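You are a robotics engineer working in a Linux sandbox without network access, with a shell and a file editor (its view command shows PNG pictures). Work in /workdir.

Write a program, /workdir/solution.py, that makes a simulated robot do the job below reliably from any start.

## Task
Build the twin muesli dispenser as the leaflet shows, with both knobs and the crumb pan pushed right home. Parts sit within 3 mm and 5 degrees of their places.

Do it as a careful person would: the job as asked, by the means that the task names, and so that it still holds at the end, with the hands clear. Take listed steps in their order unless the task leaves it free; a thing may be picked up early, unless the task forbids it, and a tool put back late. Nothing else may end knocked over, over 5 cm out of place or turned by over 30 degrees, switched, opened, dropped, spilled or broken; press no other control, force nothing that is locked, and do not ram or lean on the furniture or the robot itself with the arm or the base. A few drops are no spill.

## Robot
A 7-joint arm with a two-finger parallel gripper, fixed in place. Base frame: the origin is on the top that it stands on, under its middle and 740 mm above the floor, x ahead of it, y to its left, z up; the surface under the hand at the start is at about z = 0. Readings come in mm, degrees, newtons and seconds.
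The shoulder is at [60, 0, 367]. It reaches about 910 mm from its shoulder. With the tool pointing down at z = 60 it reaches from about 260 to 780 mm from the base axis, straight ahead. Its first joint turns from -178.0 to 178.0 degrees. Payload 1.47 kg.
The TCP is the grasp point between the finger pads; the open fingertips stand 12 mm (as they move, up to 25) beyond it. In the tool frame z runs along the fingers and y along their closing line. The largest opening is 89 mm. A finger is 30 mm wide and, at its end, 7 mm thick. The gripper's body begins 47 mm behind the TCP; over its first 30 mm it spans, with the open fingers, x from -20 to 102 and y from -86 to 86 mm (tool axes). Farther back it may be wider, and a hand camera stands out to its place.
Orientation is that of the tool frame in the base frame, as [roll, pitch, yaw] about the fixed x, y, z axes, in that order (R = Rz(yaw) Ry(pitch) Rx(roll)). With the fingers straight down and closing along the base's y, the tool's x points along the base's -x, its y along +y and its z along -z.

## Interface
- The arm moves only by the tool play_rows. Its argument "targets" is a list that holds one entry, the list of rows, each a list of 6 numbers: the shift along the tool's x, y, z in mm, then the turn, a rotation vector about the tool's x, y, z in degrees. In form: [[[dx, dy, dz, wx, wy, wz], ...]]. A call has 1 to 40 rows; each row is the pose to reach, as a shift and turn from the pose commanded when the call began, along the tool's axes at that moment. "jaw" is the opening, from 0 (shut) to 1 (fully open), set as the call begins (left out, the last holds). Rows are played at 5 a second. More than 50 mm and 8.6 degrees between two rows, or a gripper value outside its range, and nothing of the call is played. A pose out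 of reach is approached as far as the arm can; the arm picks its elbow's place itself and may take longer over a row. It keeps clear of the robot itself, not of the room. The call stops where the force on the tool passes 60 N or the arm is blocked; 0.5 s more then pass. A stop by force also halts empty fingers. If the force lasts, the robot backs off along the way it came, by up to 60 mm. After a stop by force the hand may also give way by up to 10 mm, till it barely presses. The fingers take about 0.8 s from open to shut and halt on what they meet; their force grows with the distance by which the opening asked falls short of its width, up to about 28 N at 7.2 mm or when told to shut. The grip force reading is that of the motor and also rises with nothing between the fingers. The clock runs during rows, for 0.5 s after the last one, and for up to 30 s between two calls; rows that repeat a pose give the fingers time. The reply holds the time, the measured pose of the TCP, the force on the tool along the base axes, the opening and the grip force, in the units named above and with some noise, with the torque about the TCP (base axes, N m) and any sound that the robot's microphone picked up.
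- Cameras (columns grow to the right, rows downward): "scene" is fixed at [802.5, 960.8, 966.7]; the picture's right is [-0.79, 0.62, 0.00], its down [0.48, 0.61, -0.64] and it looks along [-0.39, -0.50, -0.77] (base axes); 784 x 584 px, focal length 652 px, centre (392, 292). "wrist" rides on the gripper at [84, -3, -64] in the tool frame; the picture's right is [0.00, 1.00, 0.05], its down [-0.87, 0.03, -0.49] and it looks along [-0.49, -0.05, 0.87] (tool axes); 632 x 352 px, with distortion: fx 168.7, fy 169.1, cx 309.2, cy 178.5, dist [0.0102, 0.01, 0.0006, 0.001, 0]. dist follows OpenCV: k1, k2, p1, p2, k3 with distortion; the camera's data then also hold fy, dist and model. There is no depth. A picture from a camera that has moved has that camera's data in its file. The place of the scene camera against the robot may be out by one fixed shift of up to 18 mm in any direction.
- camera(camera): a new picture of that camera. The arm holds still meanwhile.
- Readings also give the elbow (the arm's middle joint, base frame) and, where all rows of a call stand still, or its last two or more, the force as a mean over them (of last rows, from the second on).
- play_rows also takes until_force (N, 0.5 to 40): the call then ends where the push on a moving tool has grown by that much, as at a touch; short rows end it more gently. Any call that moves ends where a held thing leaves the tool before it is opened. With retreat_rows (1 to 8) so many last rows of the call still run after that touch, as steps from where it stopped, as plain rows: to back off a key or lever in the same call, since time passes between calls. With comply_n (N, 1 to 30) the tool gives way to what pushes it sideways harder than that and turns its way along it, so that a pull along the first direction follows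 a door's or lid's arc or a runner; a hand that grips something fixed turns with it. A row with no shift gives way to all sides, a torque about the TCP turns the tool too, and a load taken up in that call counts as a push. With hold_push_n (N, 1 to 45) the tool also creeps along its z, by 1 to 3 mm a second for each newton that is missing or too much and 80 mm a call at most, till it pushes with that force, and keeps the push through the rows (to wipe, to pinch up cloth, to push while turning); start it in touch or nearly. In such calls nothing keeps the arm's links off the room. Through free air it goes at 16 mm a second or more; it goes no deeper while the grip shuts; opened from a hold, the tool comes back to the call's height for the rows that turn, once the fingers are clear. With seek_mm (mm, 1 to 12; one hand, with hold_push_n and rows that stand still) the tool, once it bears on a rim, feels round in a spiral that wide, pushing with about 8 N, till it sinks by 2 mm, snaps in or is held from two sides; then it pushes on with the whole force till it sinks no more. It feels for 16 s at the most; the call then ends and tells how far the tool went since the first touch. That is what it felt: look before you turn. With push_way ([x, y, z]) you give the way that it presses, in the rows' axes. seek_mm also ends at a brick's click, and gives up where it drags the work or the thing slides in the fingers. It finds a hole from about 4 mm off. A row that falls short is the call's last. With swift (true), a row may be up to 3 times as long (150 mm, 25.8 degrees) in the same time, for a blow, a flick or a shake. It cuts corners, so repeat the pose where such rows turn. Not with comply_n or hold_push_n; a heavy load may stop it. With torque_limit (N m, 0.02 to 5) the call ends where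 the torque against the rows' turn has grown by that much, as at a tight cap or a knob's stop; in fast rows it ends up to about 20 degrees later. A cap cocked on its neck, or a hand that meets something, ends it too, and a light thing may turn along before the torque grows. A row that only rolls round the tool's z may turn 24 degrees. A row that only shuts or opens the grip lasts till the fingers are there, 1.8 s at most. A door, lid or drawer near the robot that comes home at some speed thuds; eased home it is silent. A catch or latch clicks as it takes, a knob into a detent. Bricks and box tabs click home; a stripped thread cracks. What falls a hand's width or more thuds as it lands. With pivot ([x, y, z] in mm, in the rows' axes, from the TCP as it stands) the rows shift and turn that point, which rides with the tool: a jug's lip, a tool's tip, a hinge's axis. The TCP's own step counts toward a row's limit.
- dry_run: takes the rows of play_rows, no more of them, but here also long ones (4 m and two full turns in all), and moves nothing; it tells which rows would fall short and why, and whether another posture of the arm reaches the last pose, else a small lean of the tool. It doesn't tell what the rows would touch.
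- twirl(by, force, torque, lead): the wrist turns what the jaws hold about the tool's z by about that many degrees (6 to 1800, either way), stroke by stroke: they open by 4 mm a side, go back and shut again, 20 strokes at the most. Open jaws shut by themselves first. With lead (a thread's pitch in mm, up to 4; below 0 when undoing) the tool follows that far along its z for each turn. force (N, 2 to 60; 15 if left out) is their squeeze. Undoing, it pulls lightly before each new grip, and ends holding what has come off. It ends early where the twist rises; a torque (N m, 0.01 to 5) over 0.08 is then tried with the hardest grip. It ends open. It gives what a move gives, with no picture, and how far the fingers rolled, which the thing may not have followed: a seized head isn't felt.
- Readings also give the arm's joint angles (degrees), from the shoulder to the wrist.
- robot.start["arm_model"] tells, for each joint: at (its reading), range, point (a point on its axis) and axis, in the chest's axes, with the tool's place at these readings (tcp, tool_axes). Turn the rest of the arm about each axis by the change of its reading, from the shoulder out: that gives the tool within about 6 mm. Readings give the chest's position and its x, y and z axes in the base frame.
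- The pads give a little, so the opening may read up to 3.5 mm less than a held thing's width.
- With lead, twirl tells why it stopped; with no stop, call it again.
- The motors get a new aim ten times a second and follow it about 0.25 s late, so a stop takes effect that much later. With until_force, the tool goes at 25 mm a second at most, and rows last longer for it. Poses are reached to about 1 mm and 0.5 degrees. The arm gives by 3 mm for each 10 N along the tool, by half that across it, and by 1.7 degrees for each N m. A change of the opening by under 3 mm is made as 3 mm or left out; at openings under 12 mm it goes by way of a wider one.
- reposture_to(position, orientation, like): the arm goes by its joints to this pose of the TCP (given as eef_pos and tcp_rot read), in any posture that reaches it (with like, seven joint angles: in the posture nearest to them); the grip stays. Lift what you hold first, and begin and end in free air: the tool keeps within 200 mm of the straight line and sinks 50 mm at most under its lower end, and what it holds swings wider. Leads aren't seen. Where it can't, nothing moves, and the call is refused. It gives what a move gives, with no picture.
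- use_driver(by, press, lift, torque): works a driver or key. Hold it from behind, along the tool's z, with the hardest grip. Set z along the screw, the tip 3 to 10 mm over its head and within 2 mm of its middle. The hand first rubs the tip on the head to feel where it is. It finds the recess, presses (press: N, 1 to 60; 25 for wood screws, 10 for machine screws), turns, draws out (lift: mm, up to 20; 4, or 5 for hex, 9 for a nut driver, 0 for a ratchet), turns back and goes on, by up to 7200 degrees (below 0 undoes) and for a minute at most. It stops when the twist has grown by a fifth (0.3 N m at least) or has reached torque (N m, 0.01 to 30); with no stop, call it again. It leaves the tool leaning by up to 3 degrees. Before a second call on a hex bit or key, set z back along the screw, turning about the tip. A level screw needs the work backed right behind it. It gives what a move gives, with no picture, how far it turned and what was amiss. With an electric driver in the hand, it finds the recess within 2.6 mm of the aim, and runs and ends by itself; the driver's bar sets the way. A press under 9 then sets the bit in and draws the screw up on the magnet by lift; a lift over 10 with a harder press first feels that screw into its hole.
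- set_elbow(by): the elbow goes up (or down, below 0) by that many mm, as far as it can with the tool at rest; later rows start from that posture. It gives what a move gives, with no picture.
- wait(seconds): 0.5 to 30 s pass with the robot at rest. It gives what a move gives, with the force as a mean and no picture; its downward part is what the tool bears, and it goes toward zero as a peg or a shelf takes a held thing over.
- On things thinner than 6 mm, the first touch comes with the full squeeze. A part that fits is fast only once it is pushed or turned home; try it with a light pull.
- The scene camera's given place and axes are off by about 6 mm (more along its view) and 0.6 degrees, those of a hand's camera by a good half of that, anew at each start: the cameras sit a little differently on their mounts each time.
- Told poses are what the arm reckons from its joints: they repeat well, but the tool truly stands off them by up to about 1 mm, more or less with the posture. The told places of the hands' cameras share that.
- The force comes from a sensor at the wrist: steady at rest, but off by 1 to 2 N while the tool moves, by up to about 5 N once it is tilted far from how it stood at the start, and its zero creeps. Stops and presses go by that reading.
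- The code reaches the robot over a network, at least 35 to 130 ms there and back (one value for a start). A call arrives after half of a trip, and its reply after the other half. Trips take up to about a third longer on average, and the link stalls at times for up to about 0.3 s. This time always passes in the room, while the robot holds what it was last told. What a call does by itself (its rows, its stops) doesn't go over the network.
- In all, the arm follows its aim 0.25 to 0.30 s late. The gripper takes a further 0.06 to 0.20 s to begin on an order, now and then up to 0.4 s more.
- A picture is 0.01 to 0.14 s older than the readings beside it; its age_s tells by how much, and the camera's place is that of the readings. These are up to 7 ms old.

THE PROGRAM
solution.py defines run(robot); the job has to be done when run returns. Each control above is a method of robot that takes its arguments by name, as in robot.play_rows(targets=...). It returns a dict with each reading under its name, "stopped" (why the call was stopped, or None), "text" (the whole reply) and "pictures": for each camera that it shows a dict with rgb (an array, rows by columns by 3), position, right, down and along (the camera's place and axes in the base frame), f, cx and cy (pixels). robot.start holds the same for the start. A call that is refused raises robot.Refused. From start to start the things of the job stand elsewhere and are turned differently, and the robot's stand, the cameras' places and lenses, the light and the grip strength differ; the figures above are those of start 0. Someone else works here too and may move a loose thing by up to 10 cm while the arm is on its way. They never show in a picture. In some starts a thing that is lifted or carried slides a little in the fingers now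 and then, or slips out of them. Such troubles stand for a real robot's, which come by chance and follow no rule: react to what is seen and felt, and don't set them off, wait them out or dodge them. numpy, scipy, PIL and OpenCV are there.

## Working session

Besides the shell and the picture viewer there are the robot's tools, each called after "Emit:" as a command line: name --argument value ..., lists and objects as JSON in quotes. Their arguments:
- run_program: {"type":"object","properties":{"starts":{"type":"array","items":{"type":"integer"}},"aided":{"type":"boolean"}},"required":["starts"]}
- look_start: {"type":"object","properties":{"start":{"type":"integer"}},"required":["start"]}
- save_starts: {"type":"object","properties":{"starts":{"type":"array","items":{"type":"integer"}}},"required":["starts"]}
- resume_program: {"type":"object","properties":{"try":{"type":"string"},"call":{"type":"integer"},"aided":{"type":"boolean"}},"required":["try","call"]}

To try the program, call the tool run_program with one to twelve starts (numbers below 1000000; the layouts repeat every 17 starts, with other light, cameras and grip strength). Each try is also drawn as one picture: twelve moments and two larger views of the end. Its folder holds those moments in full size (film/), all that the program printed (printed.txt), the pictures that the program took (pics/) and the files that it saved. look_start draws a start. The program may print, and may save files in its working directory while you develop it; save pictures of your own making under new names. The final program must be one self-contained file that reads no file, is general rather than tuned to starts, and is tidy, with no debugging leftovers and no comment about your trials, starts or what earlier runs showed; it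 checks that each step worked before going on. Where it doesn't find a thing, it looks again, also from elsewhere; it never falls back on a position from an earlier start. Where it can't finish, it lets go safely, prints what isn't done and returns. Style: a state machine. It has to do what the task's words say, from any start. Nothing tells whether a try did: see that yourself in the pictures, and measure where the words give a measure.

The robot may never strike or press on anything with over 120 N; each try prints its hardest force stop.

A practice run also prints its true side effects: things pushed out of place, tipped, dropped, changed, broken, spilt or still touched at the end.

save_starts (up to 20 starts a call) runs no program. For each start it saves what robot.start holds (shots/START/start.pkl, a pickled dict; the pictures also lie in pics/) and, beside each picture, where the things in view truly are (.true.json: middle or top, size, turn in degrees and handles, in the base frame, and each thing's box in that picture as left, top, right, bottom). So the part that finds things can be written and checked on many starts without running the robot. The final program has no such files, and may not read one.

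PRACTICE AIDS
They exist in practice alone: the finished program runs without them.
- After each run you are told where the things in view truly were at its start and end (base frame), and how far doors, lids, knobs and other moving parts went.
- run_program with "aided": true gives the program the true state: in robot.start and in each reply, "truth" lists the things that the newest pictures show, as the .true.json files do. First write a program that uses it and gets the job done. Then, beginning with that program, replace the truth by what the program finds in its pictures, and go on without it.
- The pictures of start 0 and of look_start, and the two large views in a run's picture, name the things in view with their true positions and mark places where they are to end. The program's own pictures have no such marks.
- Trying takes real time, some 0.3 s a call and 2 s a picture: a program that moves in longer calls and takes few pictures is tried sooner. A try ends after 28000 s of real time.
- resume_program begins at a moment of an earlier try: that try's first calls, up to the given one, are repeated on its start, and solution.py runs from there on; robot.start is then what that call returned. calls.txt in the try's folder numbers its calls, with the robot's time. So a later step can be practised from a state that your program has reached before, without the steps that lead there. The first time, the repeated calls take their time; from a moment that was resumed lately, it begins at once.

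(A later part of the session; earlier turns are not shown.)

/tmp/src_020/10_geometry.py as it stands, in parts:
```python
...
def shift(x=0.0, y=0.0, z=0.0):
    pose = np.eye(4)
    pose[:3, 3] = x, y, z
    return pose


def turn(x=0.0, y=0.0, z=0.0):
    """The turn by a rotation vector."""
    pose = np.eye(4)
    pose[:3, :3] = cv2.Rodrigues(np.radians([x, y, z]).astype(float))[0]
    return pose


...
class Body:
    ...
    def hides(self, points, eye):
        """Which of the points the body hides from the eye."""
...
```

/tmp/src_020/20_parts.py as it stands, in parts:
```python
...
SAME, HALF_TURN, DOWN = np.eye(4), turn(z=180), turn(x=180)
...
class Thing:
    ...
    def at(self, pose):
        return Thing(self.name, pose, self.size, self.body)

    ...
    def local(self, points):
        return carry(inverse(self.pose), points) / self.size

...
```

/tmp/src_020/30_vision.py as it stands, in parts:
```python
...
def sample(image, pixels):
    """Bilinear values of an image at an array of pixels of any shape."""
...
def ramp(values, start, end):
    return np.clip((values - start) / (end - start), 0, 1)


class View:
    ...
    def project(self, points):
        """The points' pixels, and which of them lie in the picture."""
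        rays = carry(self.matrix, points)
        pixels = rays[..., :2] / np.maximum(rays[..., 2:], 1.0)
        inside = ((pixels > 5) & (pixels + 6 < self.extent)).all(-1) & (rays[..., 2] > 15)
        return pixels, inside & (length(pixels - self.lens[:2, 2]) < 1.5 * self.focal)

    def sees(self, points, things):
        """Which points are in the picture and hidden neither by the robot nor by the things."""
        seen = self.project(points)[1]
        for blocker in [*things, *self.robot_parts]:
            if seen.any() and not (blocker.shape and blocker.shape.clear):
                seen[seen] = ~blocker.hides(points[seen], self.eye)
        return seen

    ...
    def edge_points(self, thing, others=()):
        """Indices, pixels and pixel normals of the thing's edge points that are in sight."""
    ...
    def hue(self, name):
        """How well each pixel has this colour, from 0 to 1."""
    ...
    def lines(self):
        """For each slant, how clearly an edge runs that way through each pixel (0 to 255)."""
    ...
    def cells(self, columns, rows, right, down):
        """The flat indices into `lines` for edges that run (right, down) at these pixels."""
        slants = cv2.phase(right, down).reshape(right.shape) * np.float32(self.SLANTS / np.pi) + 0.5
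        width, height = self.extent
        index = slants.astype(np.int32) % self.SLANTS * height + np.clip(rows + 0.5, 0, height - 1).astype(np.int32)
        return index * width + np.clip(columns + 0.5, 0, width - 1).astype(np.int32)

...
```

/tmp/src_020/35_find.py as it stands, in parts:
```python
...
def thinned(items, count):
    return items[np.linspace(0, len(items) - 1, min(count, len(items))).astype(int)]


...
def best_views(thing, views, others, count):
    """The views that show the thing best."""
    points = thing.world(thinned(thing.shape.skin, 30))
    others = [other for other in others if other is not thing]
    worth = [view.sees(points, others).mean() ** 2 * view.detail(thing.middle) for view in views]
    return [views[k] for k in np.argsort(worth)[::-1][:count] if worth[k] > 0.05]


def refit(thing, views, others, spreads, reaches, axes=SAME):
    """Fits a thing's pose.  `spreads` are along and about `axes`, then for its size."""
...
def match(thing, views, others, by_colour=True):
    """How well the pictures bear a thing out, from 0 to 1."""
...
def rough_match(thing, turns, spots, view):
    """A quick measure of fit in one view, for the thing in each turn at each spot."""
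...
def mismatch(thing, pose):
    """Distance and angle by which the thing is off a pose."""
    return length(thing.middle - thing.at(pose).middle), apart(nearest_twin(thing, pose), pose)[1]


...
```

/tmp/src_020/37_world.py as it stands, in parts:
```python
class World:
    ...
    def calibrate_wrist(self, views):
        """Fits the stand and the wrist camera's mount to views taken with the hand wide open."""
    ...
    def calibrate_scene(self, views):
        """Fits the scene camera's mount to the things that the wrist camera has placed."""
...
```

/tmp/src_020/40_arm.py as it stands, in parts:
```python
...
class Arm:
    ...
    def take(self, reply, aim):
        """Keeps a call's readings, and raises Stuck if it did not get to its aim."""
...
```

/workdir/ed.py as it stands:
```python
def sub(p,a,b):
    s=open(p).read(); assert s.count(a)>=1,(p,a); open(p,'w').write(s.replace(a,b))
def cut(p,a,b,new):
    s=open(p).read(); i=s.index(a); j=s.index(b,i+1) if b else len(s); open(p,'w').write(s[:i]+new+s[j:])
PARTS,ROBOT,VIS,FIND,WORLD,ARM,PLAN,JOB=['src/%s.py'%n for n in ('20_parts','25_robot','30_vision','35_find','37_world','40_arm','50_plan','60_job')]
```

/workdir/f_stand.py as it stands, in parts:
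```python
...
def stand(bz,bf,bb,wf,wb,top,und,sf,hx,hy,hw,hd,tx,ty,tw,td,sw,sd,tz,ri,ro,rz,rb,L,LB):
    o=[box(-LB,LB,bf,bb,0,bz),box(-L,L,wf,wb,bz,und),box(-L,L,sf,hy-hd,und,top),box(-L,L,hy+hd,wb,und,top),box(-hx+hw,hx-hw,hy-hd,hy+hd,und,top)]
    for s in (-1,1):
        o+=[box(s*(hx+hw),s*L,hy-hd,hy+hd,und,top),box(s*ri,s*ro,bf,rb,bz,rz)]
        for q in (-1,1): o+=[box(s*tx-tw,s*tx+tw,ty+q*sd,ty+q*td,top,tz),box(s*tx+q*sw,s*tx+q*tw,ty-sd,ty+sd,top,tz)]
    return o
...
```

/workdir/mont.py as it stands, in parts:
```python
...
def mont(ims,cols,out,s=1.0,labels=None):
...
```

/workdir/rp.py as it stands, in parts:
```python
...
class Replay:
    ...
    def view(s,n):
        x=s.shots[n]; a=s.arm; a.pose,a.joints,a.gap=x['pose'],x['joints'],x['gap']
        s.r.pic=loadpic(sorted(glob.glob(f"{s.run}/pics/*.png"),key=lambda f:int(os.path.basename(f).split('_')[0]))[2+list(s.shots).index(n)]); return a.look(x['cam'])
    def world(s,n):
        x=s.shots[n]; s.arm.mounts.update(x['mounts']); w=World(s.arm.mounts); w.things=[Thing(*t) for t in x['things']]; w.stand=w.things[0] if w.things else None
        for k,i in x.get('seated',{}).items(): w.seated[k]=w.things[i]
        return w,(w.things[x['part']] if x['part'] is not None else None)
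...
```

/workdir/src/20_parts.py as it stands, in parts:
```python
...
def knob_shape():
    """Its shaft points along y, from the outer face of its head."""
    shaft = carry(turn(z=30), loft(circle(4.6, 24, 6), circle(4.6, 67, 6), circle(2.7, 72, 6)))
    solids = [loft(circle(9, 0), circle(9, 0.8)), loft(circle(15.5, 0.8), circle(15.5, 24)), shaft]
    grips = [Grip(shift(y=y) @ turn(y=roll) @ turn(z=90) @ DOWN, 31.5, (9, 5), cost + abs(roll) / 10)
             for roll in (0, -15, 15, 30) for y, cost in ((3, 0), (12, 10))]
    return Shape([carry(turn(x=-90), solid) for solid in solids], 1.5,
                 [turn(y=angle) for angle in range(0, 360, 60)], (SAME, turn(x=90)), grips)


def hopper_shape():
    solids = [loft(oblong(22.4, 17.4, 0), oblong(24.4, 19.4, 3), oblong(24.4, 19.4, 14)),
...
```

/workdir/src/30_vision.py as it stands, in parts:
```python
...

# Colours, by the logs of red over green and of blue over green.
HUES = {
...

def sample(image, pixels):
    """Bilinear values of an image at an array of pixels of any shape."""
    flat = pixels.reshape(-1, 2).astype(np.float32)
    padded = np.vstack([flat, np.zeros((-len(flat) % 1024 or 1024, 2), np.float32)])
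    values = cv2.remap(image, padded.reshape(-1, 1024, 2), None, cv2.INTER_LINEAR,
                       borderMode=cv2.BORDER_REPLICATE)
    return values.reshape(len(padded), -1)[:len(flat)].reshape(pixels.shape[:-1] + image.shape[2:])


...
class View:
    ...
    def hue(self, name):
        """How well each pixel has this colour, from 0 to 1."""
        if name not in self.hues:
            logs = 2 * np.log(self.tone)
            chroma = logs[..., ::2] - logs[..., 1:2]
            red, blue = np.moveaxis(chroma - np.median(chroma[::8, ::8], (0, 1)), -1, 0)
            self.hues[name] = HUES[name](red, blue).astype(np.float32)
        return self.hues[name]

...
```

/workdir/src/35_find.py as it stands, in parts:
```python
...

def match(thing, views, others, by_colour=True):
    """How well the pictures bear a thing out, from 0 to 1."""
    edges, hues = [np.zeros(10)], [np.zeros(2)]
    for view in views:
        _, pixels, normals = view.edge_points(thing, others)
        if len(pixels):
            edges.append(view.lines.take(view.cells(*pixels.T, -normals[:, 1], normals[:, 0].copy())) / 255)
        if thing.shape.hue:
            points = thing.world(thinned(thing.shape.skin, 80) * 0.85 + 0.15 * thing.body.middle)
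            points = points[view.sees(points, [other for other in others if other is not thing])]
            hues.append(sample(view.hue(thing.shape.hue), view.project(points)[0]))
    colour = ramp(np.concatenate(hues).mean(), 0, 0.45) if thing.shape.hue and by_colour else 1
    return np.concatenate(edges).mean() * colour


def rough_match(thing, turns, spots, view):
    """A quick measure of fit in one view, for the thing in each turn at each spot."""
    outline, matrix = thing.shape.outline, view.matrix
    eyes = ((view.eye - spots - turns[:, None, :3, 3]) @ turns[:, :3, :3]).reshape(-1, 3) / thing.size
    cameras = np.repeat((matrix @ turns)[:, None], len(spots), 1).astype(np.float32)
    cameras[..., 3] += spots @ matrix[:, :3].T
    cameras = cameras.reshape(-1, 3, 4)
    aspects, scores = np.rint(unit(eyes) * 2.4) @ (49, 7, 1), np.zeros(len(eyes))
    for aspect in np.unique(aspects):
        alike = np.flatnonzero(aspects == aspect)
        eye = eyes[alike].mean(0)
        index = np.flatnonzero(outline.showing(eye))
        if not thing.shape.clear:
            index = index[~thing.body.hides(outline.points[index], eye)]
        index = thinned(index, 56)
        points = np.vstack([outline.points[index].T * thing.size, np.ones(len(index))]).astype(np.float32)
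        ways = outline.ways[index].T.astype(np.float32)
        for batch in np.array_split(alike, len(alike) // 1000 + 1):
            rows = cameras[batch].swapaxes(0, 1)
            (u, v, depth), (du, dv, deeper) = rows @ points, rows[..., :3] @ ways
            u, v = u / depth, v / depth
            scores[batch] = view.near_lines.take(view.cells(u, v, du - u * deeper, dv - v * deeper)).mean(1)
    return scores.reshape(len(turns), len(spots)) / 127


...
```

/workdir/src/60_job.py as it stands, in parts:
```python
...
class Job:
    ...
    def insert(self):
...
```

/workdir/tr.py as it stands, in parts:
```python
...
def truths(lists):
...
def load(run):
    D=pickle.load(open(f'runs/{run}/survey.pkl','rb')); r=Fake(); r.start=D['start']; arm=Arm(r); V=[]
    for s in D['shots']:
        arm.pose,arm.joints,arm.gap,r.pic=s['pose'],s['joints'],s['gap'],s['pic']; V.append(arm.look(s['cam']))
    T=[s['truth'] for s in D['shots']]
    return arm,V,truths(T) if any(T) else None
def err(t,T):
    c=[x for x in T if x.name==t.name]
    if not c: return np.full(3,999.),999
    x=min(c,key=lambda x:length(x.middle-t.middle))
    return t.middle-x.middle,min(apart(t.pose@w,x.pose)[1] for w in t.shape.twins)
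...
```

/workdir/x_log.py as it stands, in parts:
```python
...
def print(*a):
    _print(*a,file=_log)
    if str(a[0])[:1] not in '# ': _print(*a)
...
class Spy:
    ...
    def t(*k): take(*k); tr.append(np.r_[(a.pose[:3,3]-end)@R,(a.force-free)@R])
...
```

Emit:
run_program --starts '[34,35,36,37,38,42,46,47,48,49,50,39]' --aided true

```text
start 34: the program ran to its end; ended at 62 s after 48 calls; force stops 0; side effects: none; picture: runs/021_start34/film.png
truly, at the start (base frame, mm): crumb pan middle [487.0, 317.0, 18.0], turned 94.0 degrees; muesli tag middle [508.0, 535.0, 29.0], turned -99.0 degrees; chute middle [187.0, 66.0, 48.0], turned 81.0 degrees; paddle wheel middle [311.0, 96.0, 20.0], turned 88.0 degrees; portion knob middle [404.0, -4.0, 22.0], turned -13.0 degrees; hopper middle [279.0, -138.0, 76.0], turned 178.0 degrees; hopper lid middle [491.0, 124.0, 16.0], turned -84.0 degrees; granola tag middle [454.0, -48.0, 29.0], turned 166.0 degrees; chute middle [152.0, 374.0, 48.0], turned -112.0 degrees; paddle wheel middle [370.0, 565.0, 20.0], turned 113.0 degrees; portion knob middle [471.0, 473.0, 22.0], turned 86.0 degrees; hopper middle [364.0, 784.0, 76.0], turned 178.0 degrees; hopper lid middle [526.0, 645.0, 16.0], turned 0.0 degrees; dispenser stand middle [300.0, 313.0, 70.0], turned 84.0 degrees; leaflet middle [52.0, 719.0, 133.0], turned 82.0 degrees
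truly, at the end (base frame, mm): crumb pan middle [487.0, 317.0, 18.0], turned 94.0 degrees; muesli tag middle [508.0, 535.0, 29.0], turned -99.0 degrees; chute middle [187.0, 66.0, 48.0], turned 81.0 degrees; paddle wheel middle [311.0, 96.0, 20.0], turned 88.0 degrees; portion knob middle [404.0, -4.0, 22.0], turned -13.0 degrees; hopper middle [279.0, -138.0, 76.0], turned 178.0 degrees; hopper lid middle [491.0, 124.0, 16.0], turned -84.0 degrees; granola tag middle [454.0, -48.0, 29.0], turned 166.0 degrees; chute middle [152.0, 374.0, 48.0], turned -112.0 degrees; paddle wheel middle [370.0, 565.0, 20.0], turned 113.0 degrees; portion knob middle [471.0, 473.0, 22.0], turned 86.0 degrees; hopper middle [364.0, 784.0, 76.0], turned 178.0 degrees; hopper lid middle [526.0, 645.0, 16.0], turned 0.0 degrees; hopper holder middle [291.0, -22.0, 11.0], turned 82.0 degrees; parts rest middle [442.0, -15.0, 11.0], turned -13.0 degrees

start 35: the program ran to its end; ended at 64 s after 58 calls; force stops 0; side effects: none; picture: runs/021_start35/film.png
truly, at the start (base frame, mm): crumb pan middle [521.0, 262.0, 10.0], turned 84.0 degrees; muesli tag middle [511.0, 504.0, 21.0], turned 98.0 degrees; chute middle [145.0, 339.0, 39.0], turned 88.0 degrees; paddle wheel middle [396.0, 54.0, 13.0], turned 83.0 degrees; portion knob middle [474.0, 2.0, 14.0], turned 95.0 degrees; hopper middle [225.0, -8.0, 76.0], turned -89.0 degrees; hopper lid middle [385.0, -168.0, 9.0], turned 120.0 degrees; granola tag middle [508.0, 59.0, 21.0], turned 66.0 degrees; chute middle [256.0, 613.0, 39.0], turned 76.0 degrees; paddle wheel middle [418.0, 533.0, 13.0], turned 81.0 degrees; portion knob middle [506.0, 421.0, 14.0], turned 99.0 degrees; hopper middle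 [371.0, 763.0, 67.0], turned 2.0 degrees; hopper lid middle [542.0, 678.0, 9.0], turned 35.0 degrees; leaflet middle [68.0, 641.0, 123.0], turned 85.0 degrees; dispenser stand middle [336.0, 313.0, 61.0], turned 84.0 degrees; hopper holder middle [361.0, 646.0, 4.0], turned 99.0 degrees
truly, at the end (base frame, mm): crumb pan middle [521.0, 262.0, 10.0], turned 84.0 degrees; muesli tag middle [511.0, 504.0, 21.0], turned 98.0 degrees; chute middle [145.0, 339.0, 39.0], turned 88.0 degrees; paddle wheel middle [396.0, 54.0, 13.0], turned 83.0 degrees; portion knob middle [474.0, 2.0, 14.0], turned 95.0 degrees; hopper middle [225.0, -8.0, 76.0], turned -89.0 degrees; hopper lid middle [385.0, -168.0, 9.0], turned 120.0 degrees; granola tag middle [508.0, 59.0, 21.0], turned 66.0 degrees; chute middle [256.0, 613.0, 39.0], turned 76.0 degrees; paddle wheel middle [418.0, 533.0, 13.0], turned 81.0 degrees; portion knob middle [506.0, 421.0, 14.0], turned 99.0 degrees; hopper middle [371.0, 763.0, 67.0], turned 2.0 degrees; hopper lid middle [542.0, 678.0, 9.0], turned 35.0 degrees; hopper holder middle [225.0, -8.0, 4.0], turned 91.0 degrees; parts rest middle [504.0, 50.0, 4.0], turned 53.0 degrees

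start 36: the program ran to its end; ended at 56 s after 43 calls; force stops 0; side effects: none; picture: runs/021_start36/film.png
truly, at the start (base frame, mm): crumb pan middle [302.0, 413.0, 16.0], turned 124.0 degrees; muesli tag middle [227.0, 635.0, 26.0], turned -48.0 degrees; chute middle [236.0, 115.0, 44.0], turned 133.0 degrees; paddle wheel middle [329.0, 169.0, 18.0], turned 107.0 degrees; portion knob middle [537.0, -15.0, 20.0], turned 166.0 degrees; hopper middle [270.0, 2.0, 79.0], turned -58.0 degrees; hopper lid middle [448.0, 197.0, 15.0], turned 131.0 degrees; granola tag middle [475.0, 15.0, 26.0], turned -21.0 degrees; chute middle [22.0, 480.0, 44.0], turned -62.0 degrees; paddle wheel middle [112.0, 603.0, 18.0], turned 139.0 degrees; portion knob middle [274.0, 591.0, 20.0], turned 138.0 degrees; hopper middle [-45.0, 631.0, 70.0], turned 139.0 degrees; hopper lid middle [99.0, 753.0, 15.0], turned -86.0 degrees; dispenser stand middle [172.0, 335.0, 65.0], turned 123.0 degrees; parts rest middle [248.0, 617.0, 10.0], turned 138.0 degrees
truly, at the end (base frame, mm): crumb pan middle [302.0, 413.0, 16.0], turned 124.0 degrees; muesli tag middle [227.0, 635.0, 26.0], turned -48.0 degrees; chute middle [236.0, 115.0, 44.0], turned 133.0 degrees; paddle wheel middle [329.0, 169.0, 18.0], turned 107.0 degrees; portion knob middle [537.0, -15.0, 20.0], turned 166.0 degrees; hopper middle [270.0, 2.0, 79.0], turned -58.0 degrees; hopper lid middle [448.0, 197.0, 15.0], turned 131.0 degrees; granola tag middle [475.0, 15.0, 26.0], turned -21.0 degrees; chute middle [22.0, 480.0, 44.0], turned -62.0 degrees; paddle wheel middle [112.0, 603.0, 18.0], turned 139.0 degrees; portion knob middle [274.0, 591.0, 20.0], turned 138.0 degrees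; hopper middle [-45.0, 631.0, 70.0], turned 139.0 degrees; hopper lid middle [99.0, 753.0, 15.0], turned -86.0 degrees; parts rest middle [490.0, 0.0, 10.0], turned 161.0 degrees; hopper holder middle [270.0, 2.0, 10.0], turned 122.0 degrees

start 37: the program ran to its end; ended at 58 s after 59 calls; force stops 0; side effects: none; picture: runs/021_start37/film.png
truly, at the start (base frame, mm): crumb pan middle [421.0, 220.0, 8.0], turned -73.0 degrees; muesli tag middle [401.0, 502.0, 19.0], turned -81.0 degrees; chute middle [201.0, -33.0, 37.0], turned 56.0 degrees; paddle wheel middle [324.0, -42.0, 11.0], turned 99.0 degrees; portion knob middle [528.0, -169.0, 12.0], turned -156.0 degrees; hopper middle [321.0, -186.0, 74.0], turned 132.0 degrees; hopper lid middle [498.0, 23.0, 7.0], turned -52.0 degrees; granola tag middle [470.0, -191.0, 19.0], turned 38.0 degrees; chute middle [71.0, 462.0, 37.0], turned -64.0 degrees; paddle wheel middle [367.0, 370.0, 11.0], turned 98.0 degrees; portion knob middle [409.0, 447.0, 12.0], turned 109.0 degrees; hopper middle [87.0, 658.0, 65.0], turned -44.0 degrees; hopper lid middle [320.0, 661.0, 7.0], turned 156.0 degrees; dispenser stand middle [252.0, 207.0, 59.0], turned 102.0 degrees; parts rest middle [492.0, -182.0, 2.0], turned -158.0 degrees; hopper holder middle [321.0, -186.0, 2.0], turned 132.0 degrees
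truly, at the end (base frame, mm): crumb pan middle [421.0, 220.0, 8.0], turned -73.0 degrees; muesli tag middle [401.0, 502.0, 19.0], turned -81.0 degrees; chute middle [201.0, -33.0, 37.0], turned 56.0 degrees; paddle wheel middle [324.0, -42.0, 11.0], turned 99.0 degrees; portion knob middle [528.0, -169.0, 12.0], turned -156.0 degrees; hopper middle [321.0, -186.0, 74.0], turned 132.0 degrees; hopper lid middle [498.0, 23.0, 7.0], turned -52.0 degrees; granola tag middle [470.0, -191.0, 19.0], turned 38.0 degrees; chute middle [71.0, 462.0, 37.0], turned -64.0 degrees; paddle wheel middle [367.0, 370.0, 11.0], turned 98.0 degrees; portion knob middle [409.0, 447.0, 12.0], turned 109.0 degrees; hopper middle [87.0, 658.0, 65.0], turned -44.0 degrees; hopper lid middle [320.0, 661.0, 7.0], turned 156.0 degrees; parts rest middle [492.0, -182.0, 2.0], turned -158.0 degrees; hopper holder middle [321.0, -186.0, 2.0], turned 132.0 degrees

start 38: the program ran to its end; ended at 42 s after 38 calls; force stops 0; side effects: none; picture: runs/021_start38/film.png
truly, at the start (base frame, mm): crumb pan middle [451.0, 376.0, 10.0], turned 75.0 degrees; muesli tag middle [319.0, -105.0, 20.0], turned -154.0 degrees; chute middle [119.0, 417.0, 38.0], turned 114.0 degrees; paddle wheel middle [217.0, 175.0, 12.0], turned 90.0 degrees; portion knob middle [479.0, 587.0, 14.0], turned -116.0 degrees; hopper middle [395.0, 13.0, 34.0], turned -98.0 degrees; hopper lid middle [461.0, 126.0, 9.0], turned 67.0 degrees; granola tag middle [446.0, 541.0, 20.0], turned -121.0 degrees; chute middle [279.0, 588.0, 38.0], turned 144.0 degrees; paddle wheel middle [365.0, 577.0, 12.0], turned 77.0 degrees; portion knob middle [390.0, -111.0, 14.0], turned -144.0 degrees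; hopper middle [184.0, 693.0, 64.0], turned 178.0 degrees; hopper lid middle [490.0, 696.0, 9.0], turned 12.0 degrees; dispenser stand middle [274.0, 382.0, 58.0], turned 84.0 degrees; parts rest middle [461.0, 555.0, 4.0], turned -116.0 degrees
truly, at the end (base frame, mm): crumb pan middle [451.0, 376.0, 10.0], turned 75.0 degrees; muesli tag middle [319.0, -105.0, 20.0], turned -154.0 degrees; chute middle [119.0, 417.0, 38.0], turned 114.0 degrees; paddle wheel middle [217.0, 175.0, 12.0], turned 90.0 degrees; portion knob middle [479.0, 587.0, 14.0], turned -116.0 degrees; hopper middle [395.0, 13.0, 34.0], turned -98.0 degrees; hopper lid middle [461.0, 126.0, 9.0], turned 67.0 degrees; granola tag middle [446.0, 541.0, 20.0], turned -121.0 degrees; chute middle [279.0, 588.0, 38.0], turned 144.0 degrees; paddle wheel middle [365.0, 577.0, 12.0], turned 77.0 degrees; portion knob middle [390.0, -111.0, 14.0], turned -144.0 degrees; hopper middle [184.0, 693.0, 64.0], turned 178.0 degrees; hopper lid middle [490.0, 696.0, 9.0], turned 12.0 degrees; hopper holder middle [215.0, 9.0, 4.0], turned 84.0 degrees; parts rest middle [355.0, -122.0, 4.0], turned -148.0 degrees

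start 42: the program ran to its end; ended at 60 s after 44 calls; force stops 0; side effects: none; picture: runs/021_start42/film.png
truly, at the start (base frame, mm): crumb pan middle [598.0, -23.0, 10.0], turned 40.0 degrees; muesli tag middle [277.0, -396.0, 20.0], turned 11.0 degrees; chute middle [295.0, 153.0, 38.0], turned -62.0 degrees; paddle wheel middle [259.0, -75.0, 12.0], turned 25.0 degrees; portion knob middle [449.0, -245.0, 14.0], turned 79.0 degrees; hopper middle [144.0, -306.0, 65.0], turned -44.0 degrees; hopper lid middle [694.0, 140.0, 8.0], turned -129.0 degrees; granola tag middle [472.0, -189.0, 20.0], turned 78.0 degrees; chute middle [507.0, 397.0, 38.0], turned -161.0 degrees; paddle wheel middle [618.0, 289.0, 12.0], turned 35.0 degrees; portion knob middle [223.0, -397.0, 14.0], turned 12.0 degrees; hopper middle [634.0, 499.0, 34.0], turned -133.0 degrees; hopper lid middle [839.0, 296.0, 8.0], turned 81.0 degrees; parts rest middle [458.0, -208.0, 3.0], turned 79.0 degrees; dispenser stand middle [449.0, 90.0, 59.0], turned 53.0 degrees; hopper holder middle [218.0, -205.0, 3.0], turned 47.0 degrees
truly, at the end (base frame, mm): crumb pan middle [598.0, -23.0, 10.0], turned 40.0 degrees; muesli tag middle [277.0, -396.0, 20.0], turned 11.0 degrees; chute middle [295.0, 153.0, 38.0], turned -62.0 degrees; paddle wheel middle [259.0, -75.0, 12.0], turned 25.0 degrees; portion knob middle [449.0, -245.0, 14.0], turned 79.0 degrees; hopper middle [144.0, -306.0, 65.0], turned -44.0 degrees; hopper lid middle [694.0, 140.0, 8.0], turned -129.0 degrees; granola tag middle [472.0, -189.0, 20.0], turned 78.0 degrees; chute middle [507.0, 397.0, 38.0], turned -161.0 degrees; paddle wheel middle [618.0, 289.0, 12.0], turned 35.0 degrees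; portion knob middle [223.0, -397.0, 14.0], turned 12.0 degrees; hopper middle [634.0, 499.0, 34.0], turned -133.0 degrees; hopper lid middle [839.0, 296.0, 8.0], turned 81.0 degrees; hopper holder middle [218.0, -205.0, 3.0], turned 47.0 degrees; parts rest middle [260.0, -391.0, 3.0], turned 12.0 degrees; parts rest middle [458.0, -208.0, 3.0], turned 79.0 degrees

start 46: the program ran to its end; ended at 57 s after 43 calls; force stops 0; side effects: none; picture: runs/021_start46/film.png
truly, at the start (base frame, mm): 
truly, at the end (base frame, mm): crumb pan middle [442.0, 301.0, 14.0], turned 98.0 degrees; muesli tag middle [438.0, -143.0, 24.0], turned -150.0 degrees; chute middle [196.0, 51.0, 42.0], turned 90.0 degrees; paddle wheel middle [393.0, 81.0, 17.0], turned 90.0 degrees; portion knob middle [510.0, 94.0, 18.0], turned 115.0 degrees; hopper middle [224.0, -66.0, 77.0], turned -88.0 degrees; hopper lid middle [400.0, 483.0, 13.0], turned -97.0 degrees; granola tag middle [486.0, 145.0, 24.0], turned -67.0 degrees; chute middle [160.0, 517.0, 42.0], turned 152.0 degrees; paddle wheel middle [284.0, 512.0, 17.0], turned 95.0 degrees; portion knob middle [369.0, -132.0, 18.0], turned 19.0 degrees; hopper middle [172.0, 639.0, 68.0], turned 89.0 degrees; hopper lid middle [369.0, 636.0, 13.0], turned 82.0 degrees; parts rest middle [404.0, -122.0, 8.0], turned 19.0 degrees; hopper holder middle [224.0, -66.0, 8.0], turned 92.0 degrees; parts rest middle [489.0, 126.0, 8.0], turned 120.0 degrees

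start 47: the program ran to its end; ended at 56 s after 42 calls; force stops 0; side effects: none; picture: runs/021_start47/film.png
truly, at the start (base frame, mm): 
truly, at the end (base frame, mm): crumb pan middle [526.0, -134.0, 12.0], turned -122.0 degrees; muesli tag middle [402.0, -320.0, 23.0], turned -142.0 degrees; chute middle [189.0, -126.0, 42.0], turned 75.0 degrees; paddle wheel middle [268.0, -186.0, 14.0], turned 46.0 degrees; portion knob middle [350.0, -361.0, 16.0], turned 45.0 degrees; hopper middle [4.0, -427.0, 50.0], turned -150.0 degrees; hopper lid middle [256.0, -415.0, 10.0], turned 61.0 degrees; granola tag middle [673.0, 33.0, 23.0], turned -156.0 degrees; chute middle [463.0, 230.0, 42.0], turned -168.0 degrees; paddle wheel middle [579.0, 144.0, 14.0], turned 15.0 degrees; portion knob middle [612.0, 3.0, 16.0], turned 31.0 degrees; hopper middle [649.0, 404.0, 71.0], turned 109.0 degrees; hopper lid middle [699.0, 260.0, 10.0], turned 143.0 degrees; hopper holder middle [45.0, -200.0, 5.0], turned 73.0 degrees; parts rest middle [380.0, -334.0, 5.0], turned 45.0 degrees

start 48: the program ran to its end; ended at 71 s after 73 calls; force stops 0; side effects: none; picture: runs/021_start48/film.png
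truly, at the start (base frame, mm): crumb pan middle [479.0, 16.0, 16.0], turned 89.0 degrees; muesli tag middle [360.0, -341.0, 27.0], turned 84.0 degrees; chute middle [226.0, -139.0, 46.0], turned 40.0 degrees; paddle wheel middle [307.0, -125.0, 18.0], turned 87.0 degrees; portion knob middle [424.0, -224.0, 20.0], turned 80.0 degrees; hopper middle [219.0, -316.0, 75.0], turned -131.0 degrees; hopper lid middle [529.0, 257.0, 14.0], turned 58.0 degrees; granola tag middle [484.0, -155.0, 27.0], turned -114.0 degrees; chute middle [287.0, 391.0, 46.0], turned -52.0 degrees; paddle wheel middle [362.0, 331.0, 18.0], turned 74.0 degrees; portion knob middle [389.0, -278.0, 20.0], turned -96.0 degrees; hopper middle [427.0, 463.0, 84.0], turned -93.0 degrees; hopper lid middle [617.0, 520.0, 14.0], turned 170.0 degrees; dispenser stand middle [306.0, 94.0, 68.0], turned 76.0 degrees; parts rest middle [444.0, -173.0, 9.0], turned 77.0 degrees
truly, at the end (base frame, mm): crumb pan middle [479.0, 16.0, 16.0], turned 89.0 degrees; muesli tag middle [360.0, -341.0, 27.0], turned 84.0 degrees; chute middle [226.0, -139.0, 46.0], turned 40.0 degrees; paddle wheel middle [307.0, -125.0, 18.0], turned 87.0 degrees; portion knob middle [424.0, -224.0, 20.0], turned 80.0 degrees; hopper middle [219.0, -316.0, 75.0], turned -131.0 degrees; hopper lid middle [529.0, 257.0, 14.0], turned 58.0 degrees; granola tag middle [484.0, -155.0, 27.0], turned -114.0 degrees; chute middle [287.0, 391.0, 46.0], turned -52.0 degrees; paddle wheel middle [362.0, 331.0, 18.0], turned 74.0 degrees; portion knob middle [389.0, -278.0, 20.0], turned -96.0 degrees; hopper middle [427.0, 463.0, 84.0], turned -93.0 degrees; hopper lid middle [617.0, 520.0, 14.0], turned 170.0 degrees; parts rest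 middle [383.0, -317.0, 9.0], turned -96.0 degrees; hopper holder middle [168.0, -271.0, 9.0], turned 60.0 degrees; parts rest middle [444.0, -173.0, 9.0], turned 77.0 degrees

start 49: the program ran to its end; ended at 55 s after 44 calls; force stops 0; side effects: none; picture: runs/021_start49/film.png
truly, at the start (base frame, mm): crumb pan middle [475.0, -279.0, 12.0], turned 22.0 degrees; muesli tag middle [283.0, -403.0, 22.0], turned -122.0 degrees; chute middle [-79.0, -355.0, 40.0], turned 89.0 degrees; paddle wheel middle [177.0, -301.0, 14.0], turned 56.0 degrees; portion knob middle [238.0, -437.0, 16.0], turned 41.0 degrees; hopper middle [27.0, -311.0, 76.0], turned -178.0 degrees; hopper lid middle [137.0, -485.0, 11.0], turned -45.0 degrees; granola tag middle [666.0, -155.0, 22.0], turned -132.0 degrees; chute middle [496.0, -8.0, 40.0], turned 95.0 degrees; paddle wheel middle [584.0, -92.0, 14.0], turned 39.0 degrees; portion knob middle [612.0, -197.0, 16.0], turned 43.0 degrees; hopper middle [655.0, 5.0, 67.0], turned -20.0 degrees; hopper lid middle [838.0, -34.0, 11.0], turned 84.0 degrees; dispenser stand middle [338.0, -146.0, 61.0], turned 34.0 degrees; leaflet middle [494.0, 302.0, 138.0], turned 34.0 degrees; hopper holder middle [596.0, 67.0, 6.0], turned 36.0 degrees
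truly, at the end (base frame, mm): crumb pan middle [475.0, -279.0, 12.0], turned 22.0 degrees; muesli tag middle [283.0, -403.0, 22.0], turned -122.0 degrees; chute middle [-79.0, -355.0, 40.0], turned 89.0 degrees; paddle wheel middle [177.0, -301.0, 14.0], turned 56.0 degrees; portion knob middle [238.0, -437.0, 16.0], turned 41.0 degrees; hopper middle [27.0, -311.0, 76.0], turned -178.0 degrees; hopper lid middle [137.0, -485.0, 11.0], turned -45.0 degrees; granola tag middle [666.0, -155.0, 22.0], turned -132.0 degrees; chute middle [496.0, -8.0, 40.0], turned 95.0 degrees; paddle wheel middle [584.0, -92.0, 14.0], turned 39.0 degrees; portion knob middle [612.0, -197.0, 16.0], turned 43.0 degrees; hopper middle [655.0, 5.0, 67.0], turned -20.0 degrees; hopper lid middle [838.0, -34.0, 11.0], turned 84.0 degrees; hopper holder middle [27.0, -311.0, 6.0], turned 2.0 degrees; parts rest middle [268.0, -414.0, 6.0], turned 41.0 degrees

start 50: the program ran to its end; ended at 71 s after 70 calls; force stops 0; side effects: none; picture: runs/021_start50/film.png
truly, at the start (base frame, mm): crumb pan middle [558.0, 69.0, 18.0], turned 51.0 degrees; muesli tag middle [485.0, -71.0, 28.0], turned -113.0 degrees; chute middle [323.0, 294.0, 47.0], turned -59.0 degrees; paddle wheel middle [211.0, 26.0, 20.0], turned 53.0 degrees; portion knob middle [443.0, -136.0, 22.0], turned 68.0 degrees; hopper middle [265.0, -254.0, 74.0], turned 132.0 degrees; hopper lid middle [319.0, -153.0, 16.0], turned -40.0 degrees; granola tag middle [733.0, 247.0, 28.0], turned -138.0 degrees; chute middle [812.0, 303.0, 47.0], turned -107.0 degrees; paddle wheel middle [601.0, 351.0, 20.0], turned 40.0 degrees; portion knob middle [655.0, 237.0, 22.0], turned 43.0 degrees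; hopper middle [668.0, 592.0, 74.0], turned 22.0 degrees; hopper lid middle [754.0, 404.0, 16.0], turned 32.0 degrees; dispenser stand middle [439.0, 190.0, 68.0], turned 52.0 degrees
truly, at the end (base frame, mm): crumb pan middle [558.0, 69.0, 18.0], turned 51.0 degrees; muesli tag middle [485.0, -71.0, 28.0], turned -113.0 degrees; chute middle [323.0, 294.0, 47.0], turned -59.0 degrees; paddle wheel middle [211.0, 26.0, 20.0], turned 53.0 degrees; portion knob middle [443.0, -136.0, 22.0], turned 68.0 degrees; hopper middle [265.0, -254.0, 74.0], turned 132.0 degrees; hopper lid middle [319.0, -153.0, 16.0], turned -40.0 degrees; granola tag middle [733.0, 247.0, 28.0], turned -138.0 degrees; chute middle [812.0, 303.0, 47.0], turned -107.0 degrees; paddle wheel middle [601.0, 351.0, 20.0], turned 40.0 degrees; portion knob middle [655.0, 237.0, 22.0], turned 43.0 degrees; hopper middle [668.0, 592.0, 74.0], turned 22.0 degrees; hopper lid middle [754.0, 404.0, 16.0], turned 32.0 degrees; hopper holder middle [174.0, -131.0, 11.0], turned 51.0 degrees; parts rest middle [472.0, -96.0, 11.0], turned 56.0 degrees

start 39: the program ran to its end; ended at 56 s after 42 calls; force stops 0; side effects: none; picture: runs/021_start39/film.png
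truly, at the start (base frame, mm): crumb pan middle [417.0, -303.0, 17.0], turned 35.0 degrees; muesli tag middle [281.0, -413.0, 28.0], turned 39.0 degrees; chute middle [42.0, -213.0, 46.0], turned -15.0 degrees; paddle wheel middle [114.0, -275.0, 19.0], turned 71.0 degrees; portion knob middle [231.0, -445.0, 21.0], turned 30.0 degrees; hopper middle [-38.0, -331.0, 82.0], turned -154.0 degrees; hopper lid middle [28.0, -509.0, 16.0], turned -13.0 degrees; granola tag middle [650.0, -171.0, 28.0], turned -126.0 degrees; chute middle [313.0, 5.0, 46.0], turned -119.0 degrees; paddle wheel middle [537.0, -108.0, 19.0], turned 42.0 degrees; portion knob middle [602.0, -209.0, 21.0], turned 45.0 degrees; hopper middle [527.0, 93.0, 74.0], turned -67.0 degrees; hopper lid middle [807.0, -18.0, 16.0], turned 38.0 degrees; dispenser stand middle [318.0, -154.0, 68.0], turned 34.0 degrees; parts rest middle [631.0, -184.0, 11.0], turned 45.0 degrees; hopper holder middle [613.0, 12.0, 11.0], turned 64.0 degrees
truly, at the end (base frame, mm): crumb pan middle [417.0, -303.0, 17.0], turned 35.0 degrees; muesli tag middle [281.0, -413.0, 28.0], turned 39.0 degrees; chute middle [42.0, -213.0, 46.0], turned -15.0 degrees; paddle wheel middle [114.0, -275.0, 19.0], turned 71.0 degrees; portion knob middle [231.0, -445.0, 21.0], turned 30.0 degrees; hopper middle [-38.0, -331.0, 82.0], turned -154.0 degrees; hopper lid middle [28.0, -509.0, 16.0], turned -13.0 degrees; granola tag middle [650.0, -171.0, 28.0], turned -126.0 degrees; chute middle [313.0, 5.0, 46.0], turned -119.0 degrees; paddle wheel middle [537.0, -108.0, 19.0], turned 42.0 degrees; portion knob middle [602.0, -209.0, 21.0], turned 45.0 degrees; hopper middle [527.0, 93.0, 74.0], turned -67.0 degrees; hopper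 lid middle [807.0, -18.0, 16.0], turned 38.0 degrees; hopper holder middle [-38.0, -331.0, 11.0], turned 26.0 degrees; parts rest middle [265.0, -427.0, 11.0], turned 30.0 degrees
```

```bash
cd /workdir && export OMP_NUM_THREADS=1 OPENBLAS_NUM_THREADS=1 && grep -h "refused\|Stuck\|SURVEY" runs/021_*/log.txt | cut -c1-150 | sort | uniq -c | sort -rn | head -5; cat > t_sv.py <<'E'
from rp import *
def sv(run):
    R=Replay(run); ns=[n for n,x in R.shots.items() if x['state']=='survey']
    T=truths([R.shots[n]['truth'] for n in ns]); ns=ns[1:]; V=[R.view(n) for n in ns]; w,_=R.world(ns[-1])
    f=R.run+'/cal.pkl'
    if os.path.exists(f): w.stand.pose,w.stand.size,w.mounts['wrist']=pickle.load(open(f,'rb'))
    else: w.calibrate_wrist([v for v in V if v.camera=='wrist']); pickle.dump((w.stand.pose,w.stand.size,w.mounts['wrist']),open(f,'wb'))
    for x in T:
        if x.name=='hopper' and x.pose[2,2]<.5: x.pose=max([x,x.at(shift(*x.middle)@HALF_TURN@shift(*-x.middle)@x.pose)],key=lambda y:match(y,V,[])).pose
    return R,V,T,w
RUNS=[f'021_start{i}' for i in (34,35,36,37,38,39,42,46,47,48,49,50)]
if __name__=='__main__':
    for run in RUNS[int(sys.argv[1])::2]:
        R,V,T,w=sv(run); e,a=err(w.stand,T); st=[t for t in T if t.name=='stand'][0]
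        print(run,len(V),e,round(a,1),round(w.stand.size-st.size,3),w.mounts['wrist'][:3,3],[f"{t['size']}" for x in R.shots.values() for t in x['truth'] or [] if t['name']=='leaflet'][:1])
E
(python3 t_sv.py 0 > /tmp/f0.txt & python3 t_sv.py 1 > /tmp/f1.txt; wait); cat /tmp/f0.txt /tmp/f1.txt; python3 - <<'E'
from t_sv import *
R,V,T,w=sv('021_start47'); mont([cv2.resize(v.rgb[:,:,::-1],(474,264) if v.camera=='wrist' else (354,264),interpolation=cv2.INTER_AREA) for v in V[5:]],3,'v/a.png')
E
```

```text
      1     refused reposture_to it found no way there; nothing moved [-87. -54.  33. 150.  27.  81. 148.] [-75. -52.  29. 150.  23.  80. 112.]
      1     refused reposture_to it found no way there; nothing moved [-87. -54.  33. 150.  27.  81. 148.] [-64. -51.  25. 150.  20.  78.  77.]
      1     refused reposture_to it found no way there; nothing moved [-79. -52.  30. 150.  24.  80. 132.] [-75. -52.  29. 150.  23.  80. 112.]
      1     refused reposture_to it found no way there; nothing moved [-78. -60.  36. 148.  32.  87.  24.] [-47. -49.  19. 150.  15.  77.  24.]
      1     refused reposture_to it found no way there; nothing moved [-78. -60.  36. 148.  32.  87.  24.] [-41. -48.  16. 150.  13.  76.   6.]
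021_start34 18 [-1.7   0.12 -0.32] 0.5 -0.004 [-1.53  1.48  1.91] ['[423.0, 194.0, 267.0]']
021_start36 18 [-1.09  0.29 -0.46] 0.3 -0.001 [-1.55  1.09 -1.78] ['[430.0, 197.0, 272.0]']
021_start38 18 [-0.42 -0.02 -0.65] 0.2 -0.002 [ 0.91  1.61 -1.63] ['[418.0, 192.0, 264.0]']
021_start42 18 [ 0.77  1.05 -1.07] 0.2 0.003 [ 4.26 -2.01  2.32] ['[394.0, 181.0, 249.0]']
021_start47 18 [-0.5   0.5  -0.13] 0.1 -0.001 [-2.67  1.7  -4.84] []
021_start49 18 [-1.7   0.99  0.15] 0.0 -0.003 [-2.21 -2.49 -4.1 ] ['[455.0, 208.0, 287.0]']
021_start35 18 [-0.67 -0.01 -0.37] 0.5 -0.002 [ 1.13 -1.69 -1.11] ['[414.0, 190.0, 262.0]']
021_start37 18 [-0.64  0.03 -0.99] 0.1 -0.001 [-0.07 -3.44 -4.14] ['[406.0, 186.0, 256.0]']
021_start39 18 [-0.97  0.78 -0.59] 0.3 -0.004 [ 0.61  0.06 -0.15] ['[443.0, 203.0, 280.0]']
021_start46 18 [-0.88  0.38 -0.6 ] 0.4 -0.004 [-0.56  0.97 -3.38] []
021_start48 18 [-0.85  0.63 -0.51] 0.1 -0.003 [ 2.19 -0.9  -4.16] ['[420.0, 193.0, 265.0]']
021_start50 18 [-0.71  1.04  0.32] 0.3 -0.002 [-0.58 -1.22 -4.43] ['[445.0, 204.0, 281.0]']
```

View /workdir/v/a.png

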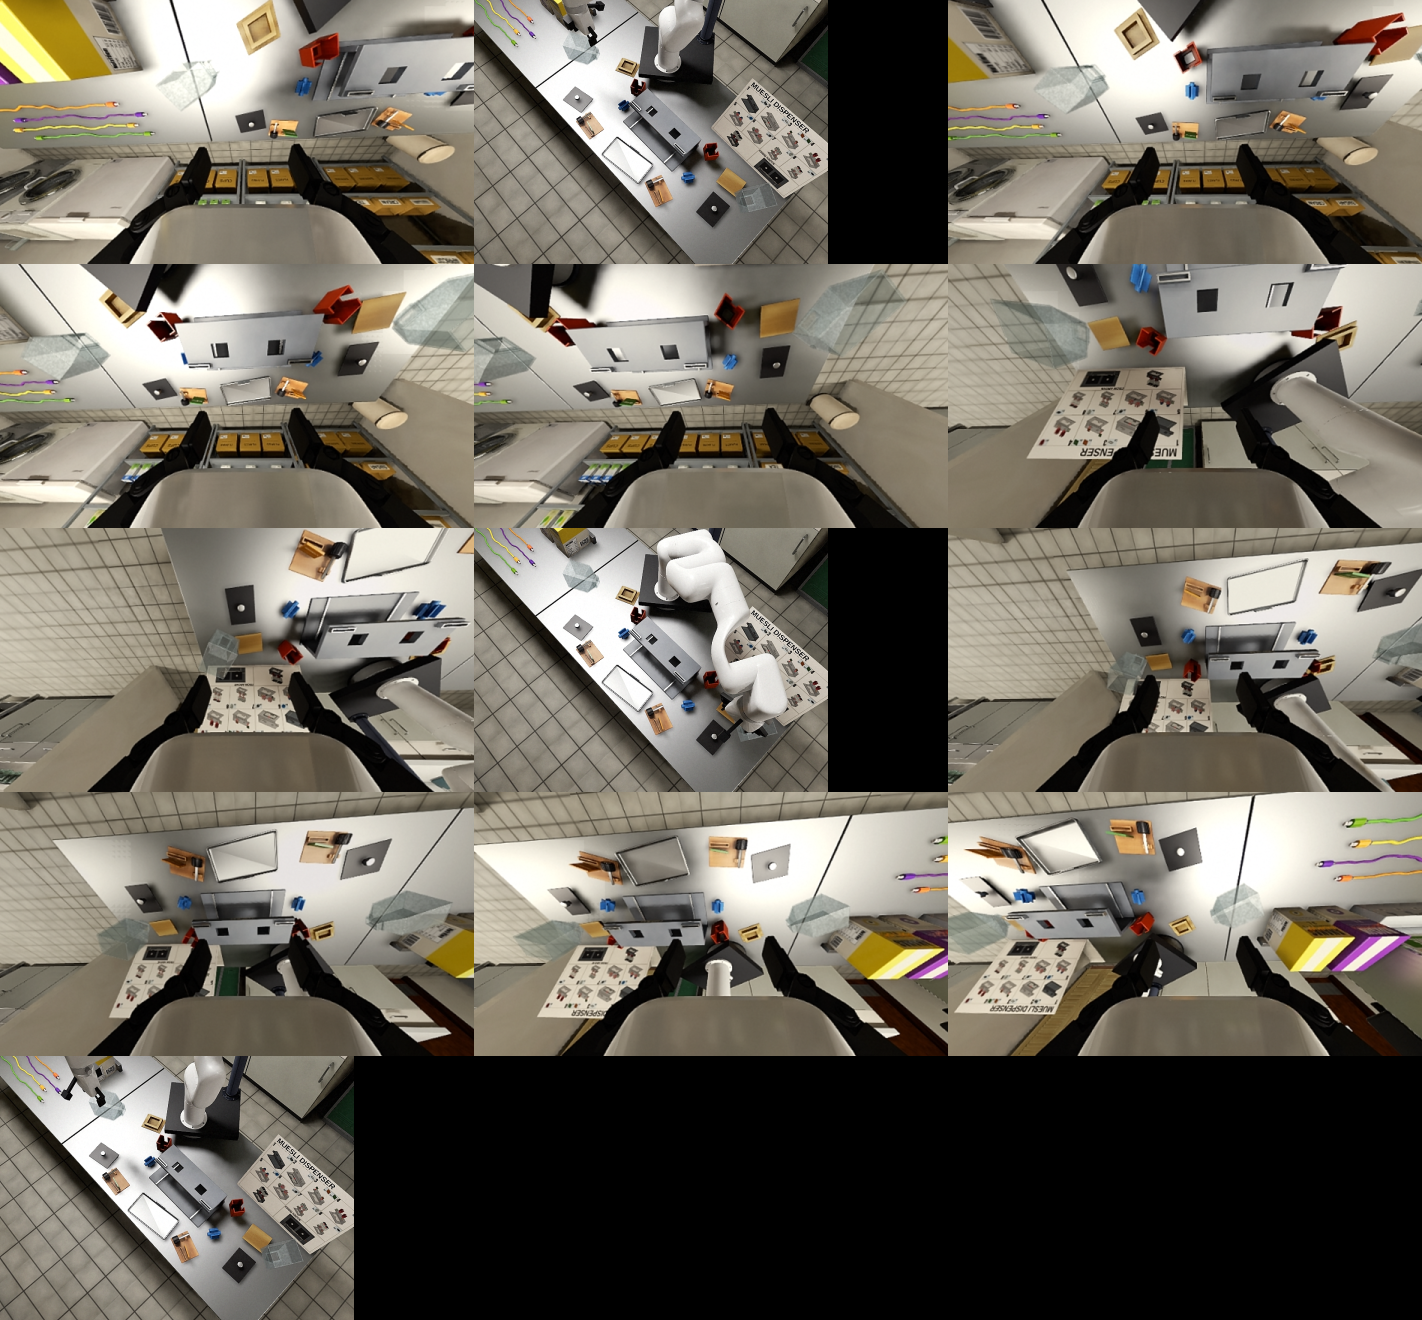

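```bash
cd /workdir && export OMP_NUM_THREADS=1 OPENBLAS_NUM_THREADS=1 && python3 - <<'E'
from ed import *
cut(FIND,"def match(","def rough_match(",'''def match(thing, views, others, by_colour=True):
    """How well the pictures bear a thing out, from 0 to 1.  Its silhouette counts most."""
    edges, weights, hues = [[0]], [[8]], [np.zeros(2)]
    for view in views:
        index, pixels, normals = view.edge_points(thing, others)
        if len(index):
            points = thing.shape.outline.points[index]
            edges.append(view.lines.take(view.cells(*pixels.T, -normals[:, 1], normals[:, 0].copy())) / 255)
            weights.append(np.where(thing.body.hides(points, 2 * points - thing.local(view.eye)), 0.35, 1))
        if thing.shape.hue:
            points = thing.world(thinned(thing.shape.skin, 80) * 0.85 + 0.15 * thing.body.middle)
            points = points[view.sees(points, [other for other in others if other is not thing])]
            hues.append(sample(view.hue(thing.shape.hue), view.project(points)[0]))
    colour = ramp(np.concatenate(hues).mean(), 0, 0.4) if thing.shape.hue and by_colour else 1
    return np.average(np.concatenate(edges), weights=np.concatenate(weights)) * colour


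''')
sub(FIND,"            u, v = u / depth, v / depth\n","            u, v = (u, v) / np.maximum(depth, 1)\n")
cut(VIS,"# Colours, by","def sample(",'''# Colours, by the logs of red over green, of blue over green, and of green over its surroundings.
HUES = {
    "red": lambda red, blue, light: ramp(red, 0.4, 0.7) * ramp(red + 2 * blue, -0.1, 0.3),
    "blue": lambda red, blue, light: ramp(blue - red, 0.45, 0.8) * ramp(blue, 0.05, 0.2),
    "green": lambda red, blue, light: ramp(-red, 0.05, 0.25) * ramp(-blue, 0.1, 0.35),
    "orange": lambda red, blue, light: ramp(red, 0.25, 0.6) * ramp(-blue, 0.2, 0.5),
    "wood": lambda red, blue, light: ramp(red, -0.02, 0.08) * ramp(-blue, 0.1, 0.25),
    "dark": lambda red, blue, light: ramp(-light, 0.15, 0.6),
}


''')
sub(VIS,"            self.hues[name] = HUES[name](red, blue).astype(np.float32)","            light = logs[..., 1] - cv2.blur(logs[..., 1], (61, 61))\n            self.hues[name] = HUES[name](red, blue, light).astype(np.float32)")
sub(PARTS,"(SAME, turn(x=90)), grips)\n\n\ndef hopper_shape","(SAME, turn(x=90)), grips, \"dark\")\n\n\ndef hopper_shape")
E
cat > /tmp/a.py <<'E'
import sys; sys.path.insert(0,'/workdir')
from t_sv import *
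# true things refitted: score and bias per kind
for run in RUNS[int(sys.argv[1])::2]:
    R,V,T,w=sv(run); SC=[v for v in V if v.camera=='scene']; st=[t for t in T if t.name=='stand'][0]; d=w.stand.middle-st.middle
    for t in T: t.pose=shift(*d)@t.pose
    w.things=[w.stand]+[t for t in T if t.name in('chute','wheel','lid')]; w.calibrate_scene(SC); o=[]
    for t in sorted(T,key=lambda t:t.name):
        g=t.at(t.pose); O=[x for x in T if x is not t]; b=best_views(g,V,O,6); refit(g,b,O,(5,5,1,0,0,5),(3,2.5,2,1.5)); e=mismatch(g,t.pose); s,s0=match(g,b,O),match(g,b,O,False)
        o.append(f"{t.name[:3]}{s*100:.0f}"+(f'/{s0*100:.0f}' if s0>s+.04 else '')+(f'({e[0]:.0f},{e[1]:.0f})' if max(e)>3 else ''))
    print(run[-2:],' '.join(o),flush=True)
E
(python3 /tmp/a.py 0 > /tmp/f0.txt & python3 /tmp/a.py 1 > /tmp/f1.txt; wait); cat /tmp/f0.txt /tmp/f1.txt
```

```text
34 chu60 chu48 gra59 hol63 hol57 hop35 hop30 kno45 kno50 lea33(4,1) lid75 lid70 mue54 pan35 res45 res41 sta50 whe47 whe55
36 chu39 chu48 gra42(1,3) hol47 hol22/45 hop36 hop36 kno49 kno52 lea45 lid78 lid83 mue40 pan30 res54 res41/51 sta54 whe42 whe50
38 chu40 chu43 gra51 hol57 hol50/57 hop26 hop34 kno51 kno51 lea43 lid79 lid84 mue43 pan28 res53 res20/44 sta52 whe43 whe46
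42 chu43 chu52 gra31/35 hol66 hol64 hop30 hop31 kno42 kno43 lea40(3,0) lid85 lid74 mue7/43 pan35 res42/54 res18/44 sta59 whe40 whe44
47 chu52 chu55 gra35/48 hol60 hop7 hop29 kno56 kno52 lid73 lid77 mue21/56 pan31 res34/47 res51 sta55 whe42 whe47
49 chu35/43 chu49 gra43(3,0) hol50 hol15/53 hop31 hop34 kno43 kno45 lea43(4,0) lid65 lid67 mue42 pan23 res50 res46 sta50 whe38 whe47
35 chu41 chu47 gra16/36 hol65 hol19/43 hop31 hop38 kno61 kno53 lea44 lid72 lid79 mue45 pan32 res44 res54 sta55 whe38 whe50
37 chu46 chu47 gra44 hol60 hol18/57 hop31 hop29 kno47 kno52 lea47 lid81 lid75 mue46 pan33 res56 res53 sta61 whe47 whe55
39 chu42/46 chu45 gra38 hol62 hol19/52 hop33 hop34 kno50 kno48 lea45 lid78 lid72 mue20/41 pan32 res49 res59 sta58 whe42 whe50
46 chu34 chu50 gra26/34 hol13/52 hop28 hop38 kno50 kno45 lid81 lid73 mue34/45 pan36 res53 res40 sta55 whe43 whe45
48 chu46 chu45 gra23/58 hol59 hol22/42 hop30 hop35 kno53 kno53 lea42(4,0) lid81 lid64 mue27/41 pan36 res55 res51 sta58 whe41 whe53
50 chu54 chu53 gra48 hol64 hol68 hop29 hop31 kno53 kno44 lea43 lid77 lid81 mue24/45 pan35 res59 res51 sta58 whe48 whe51
```

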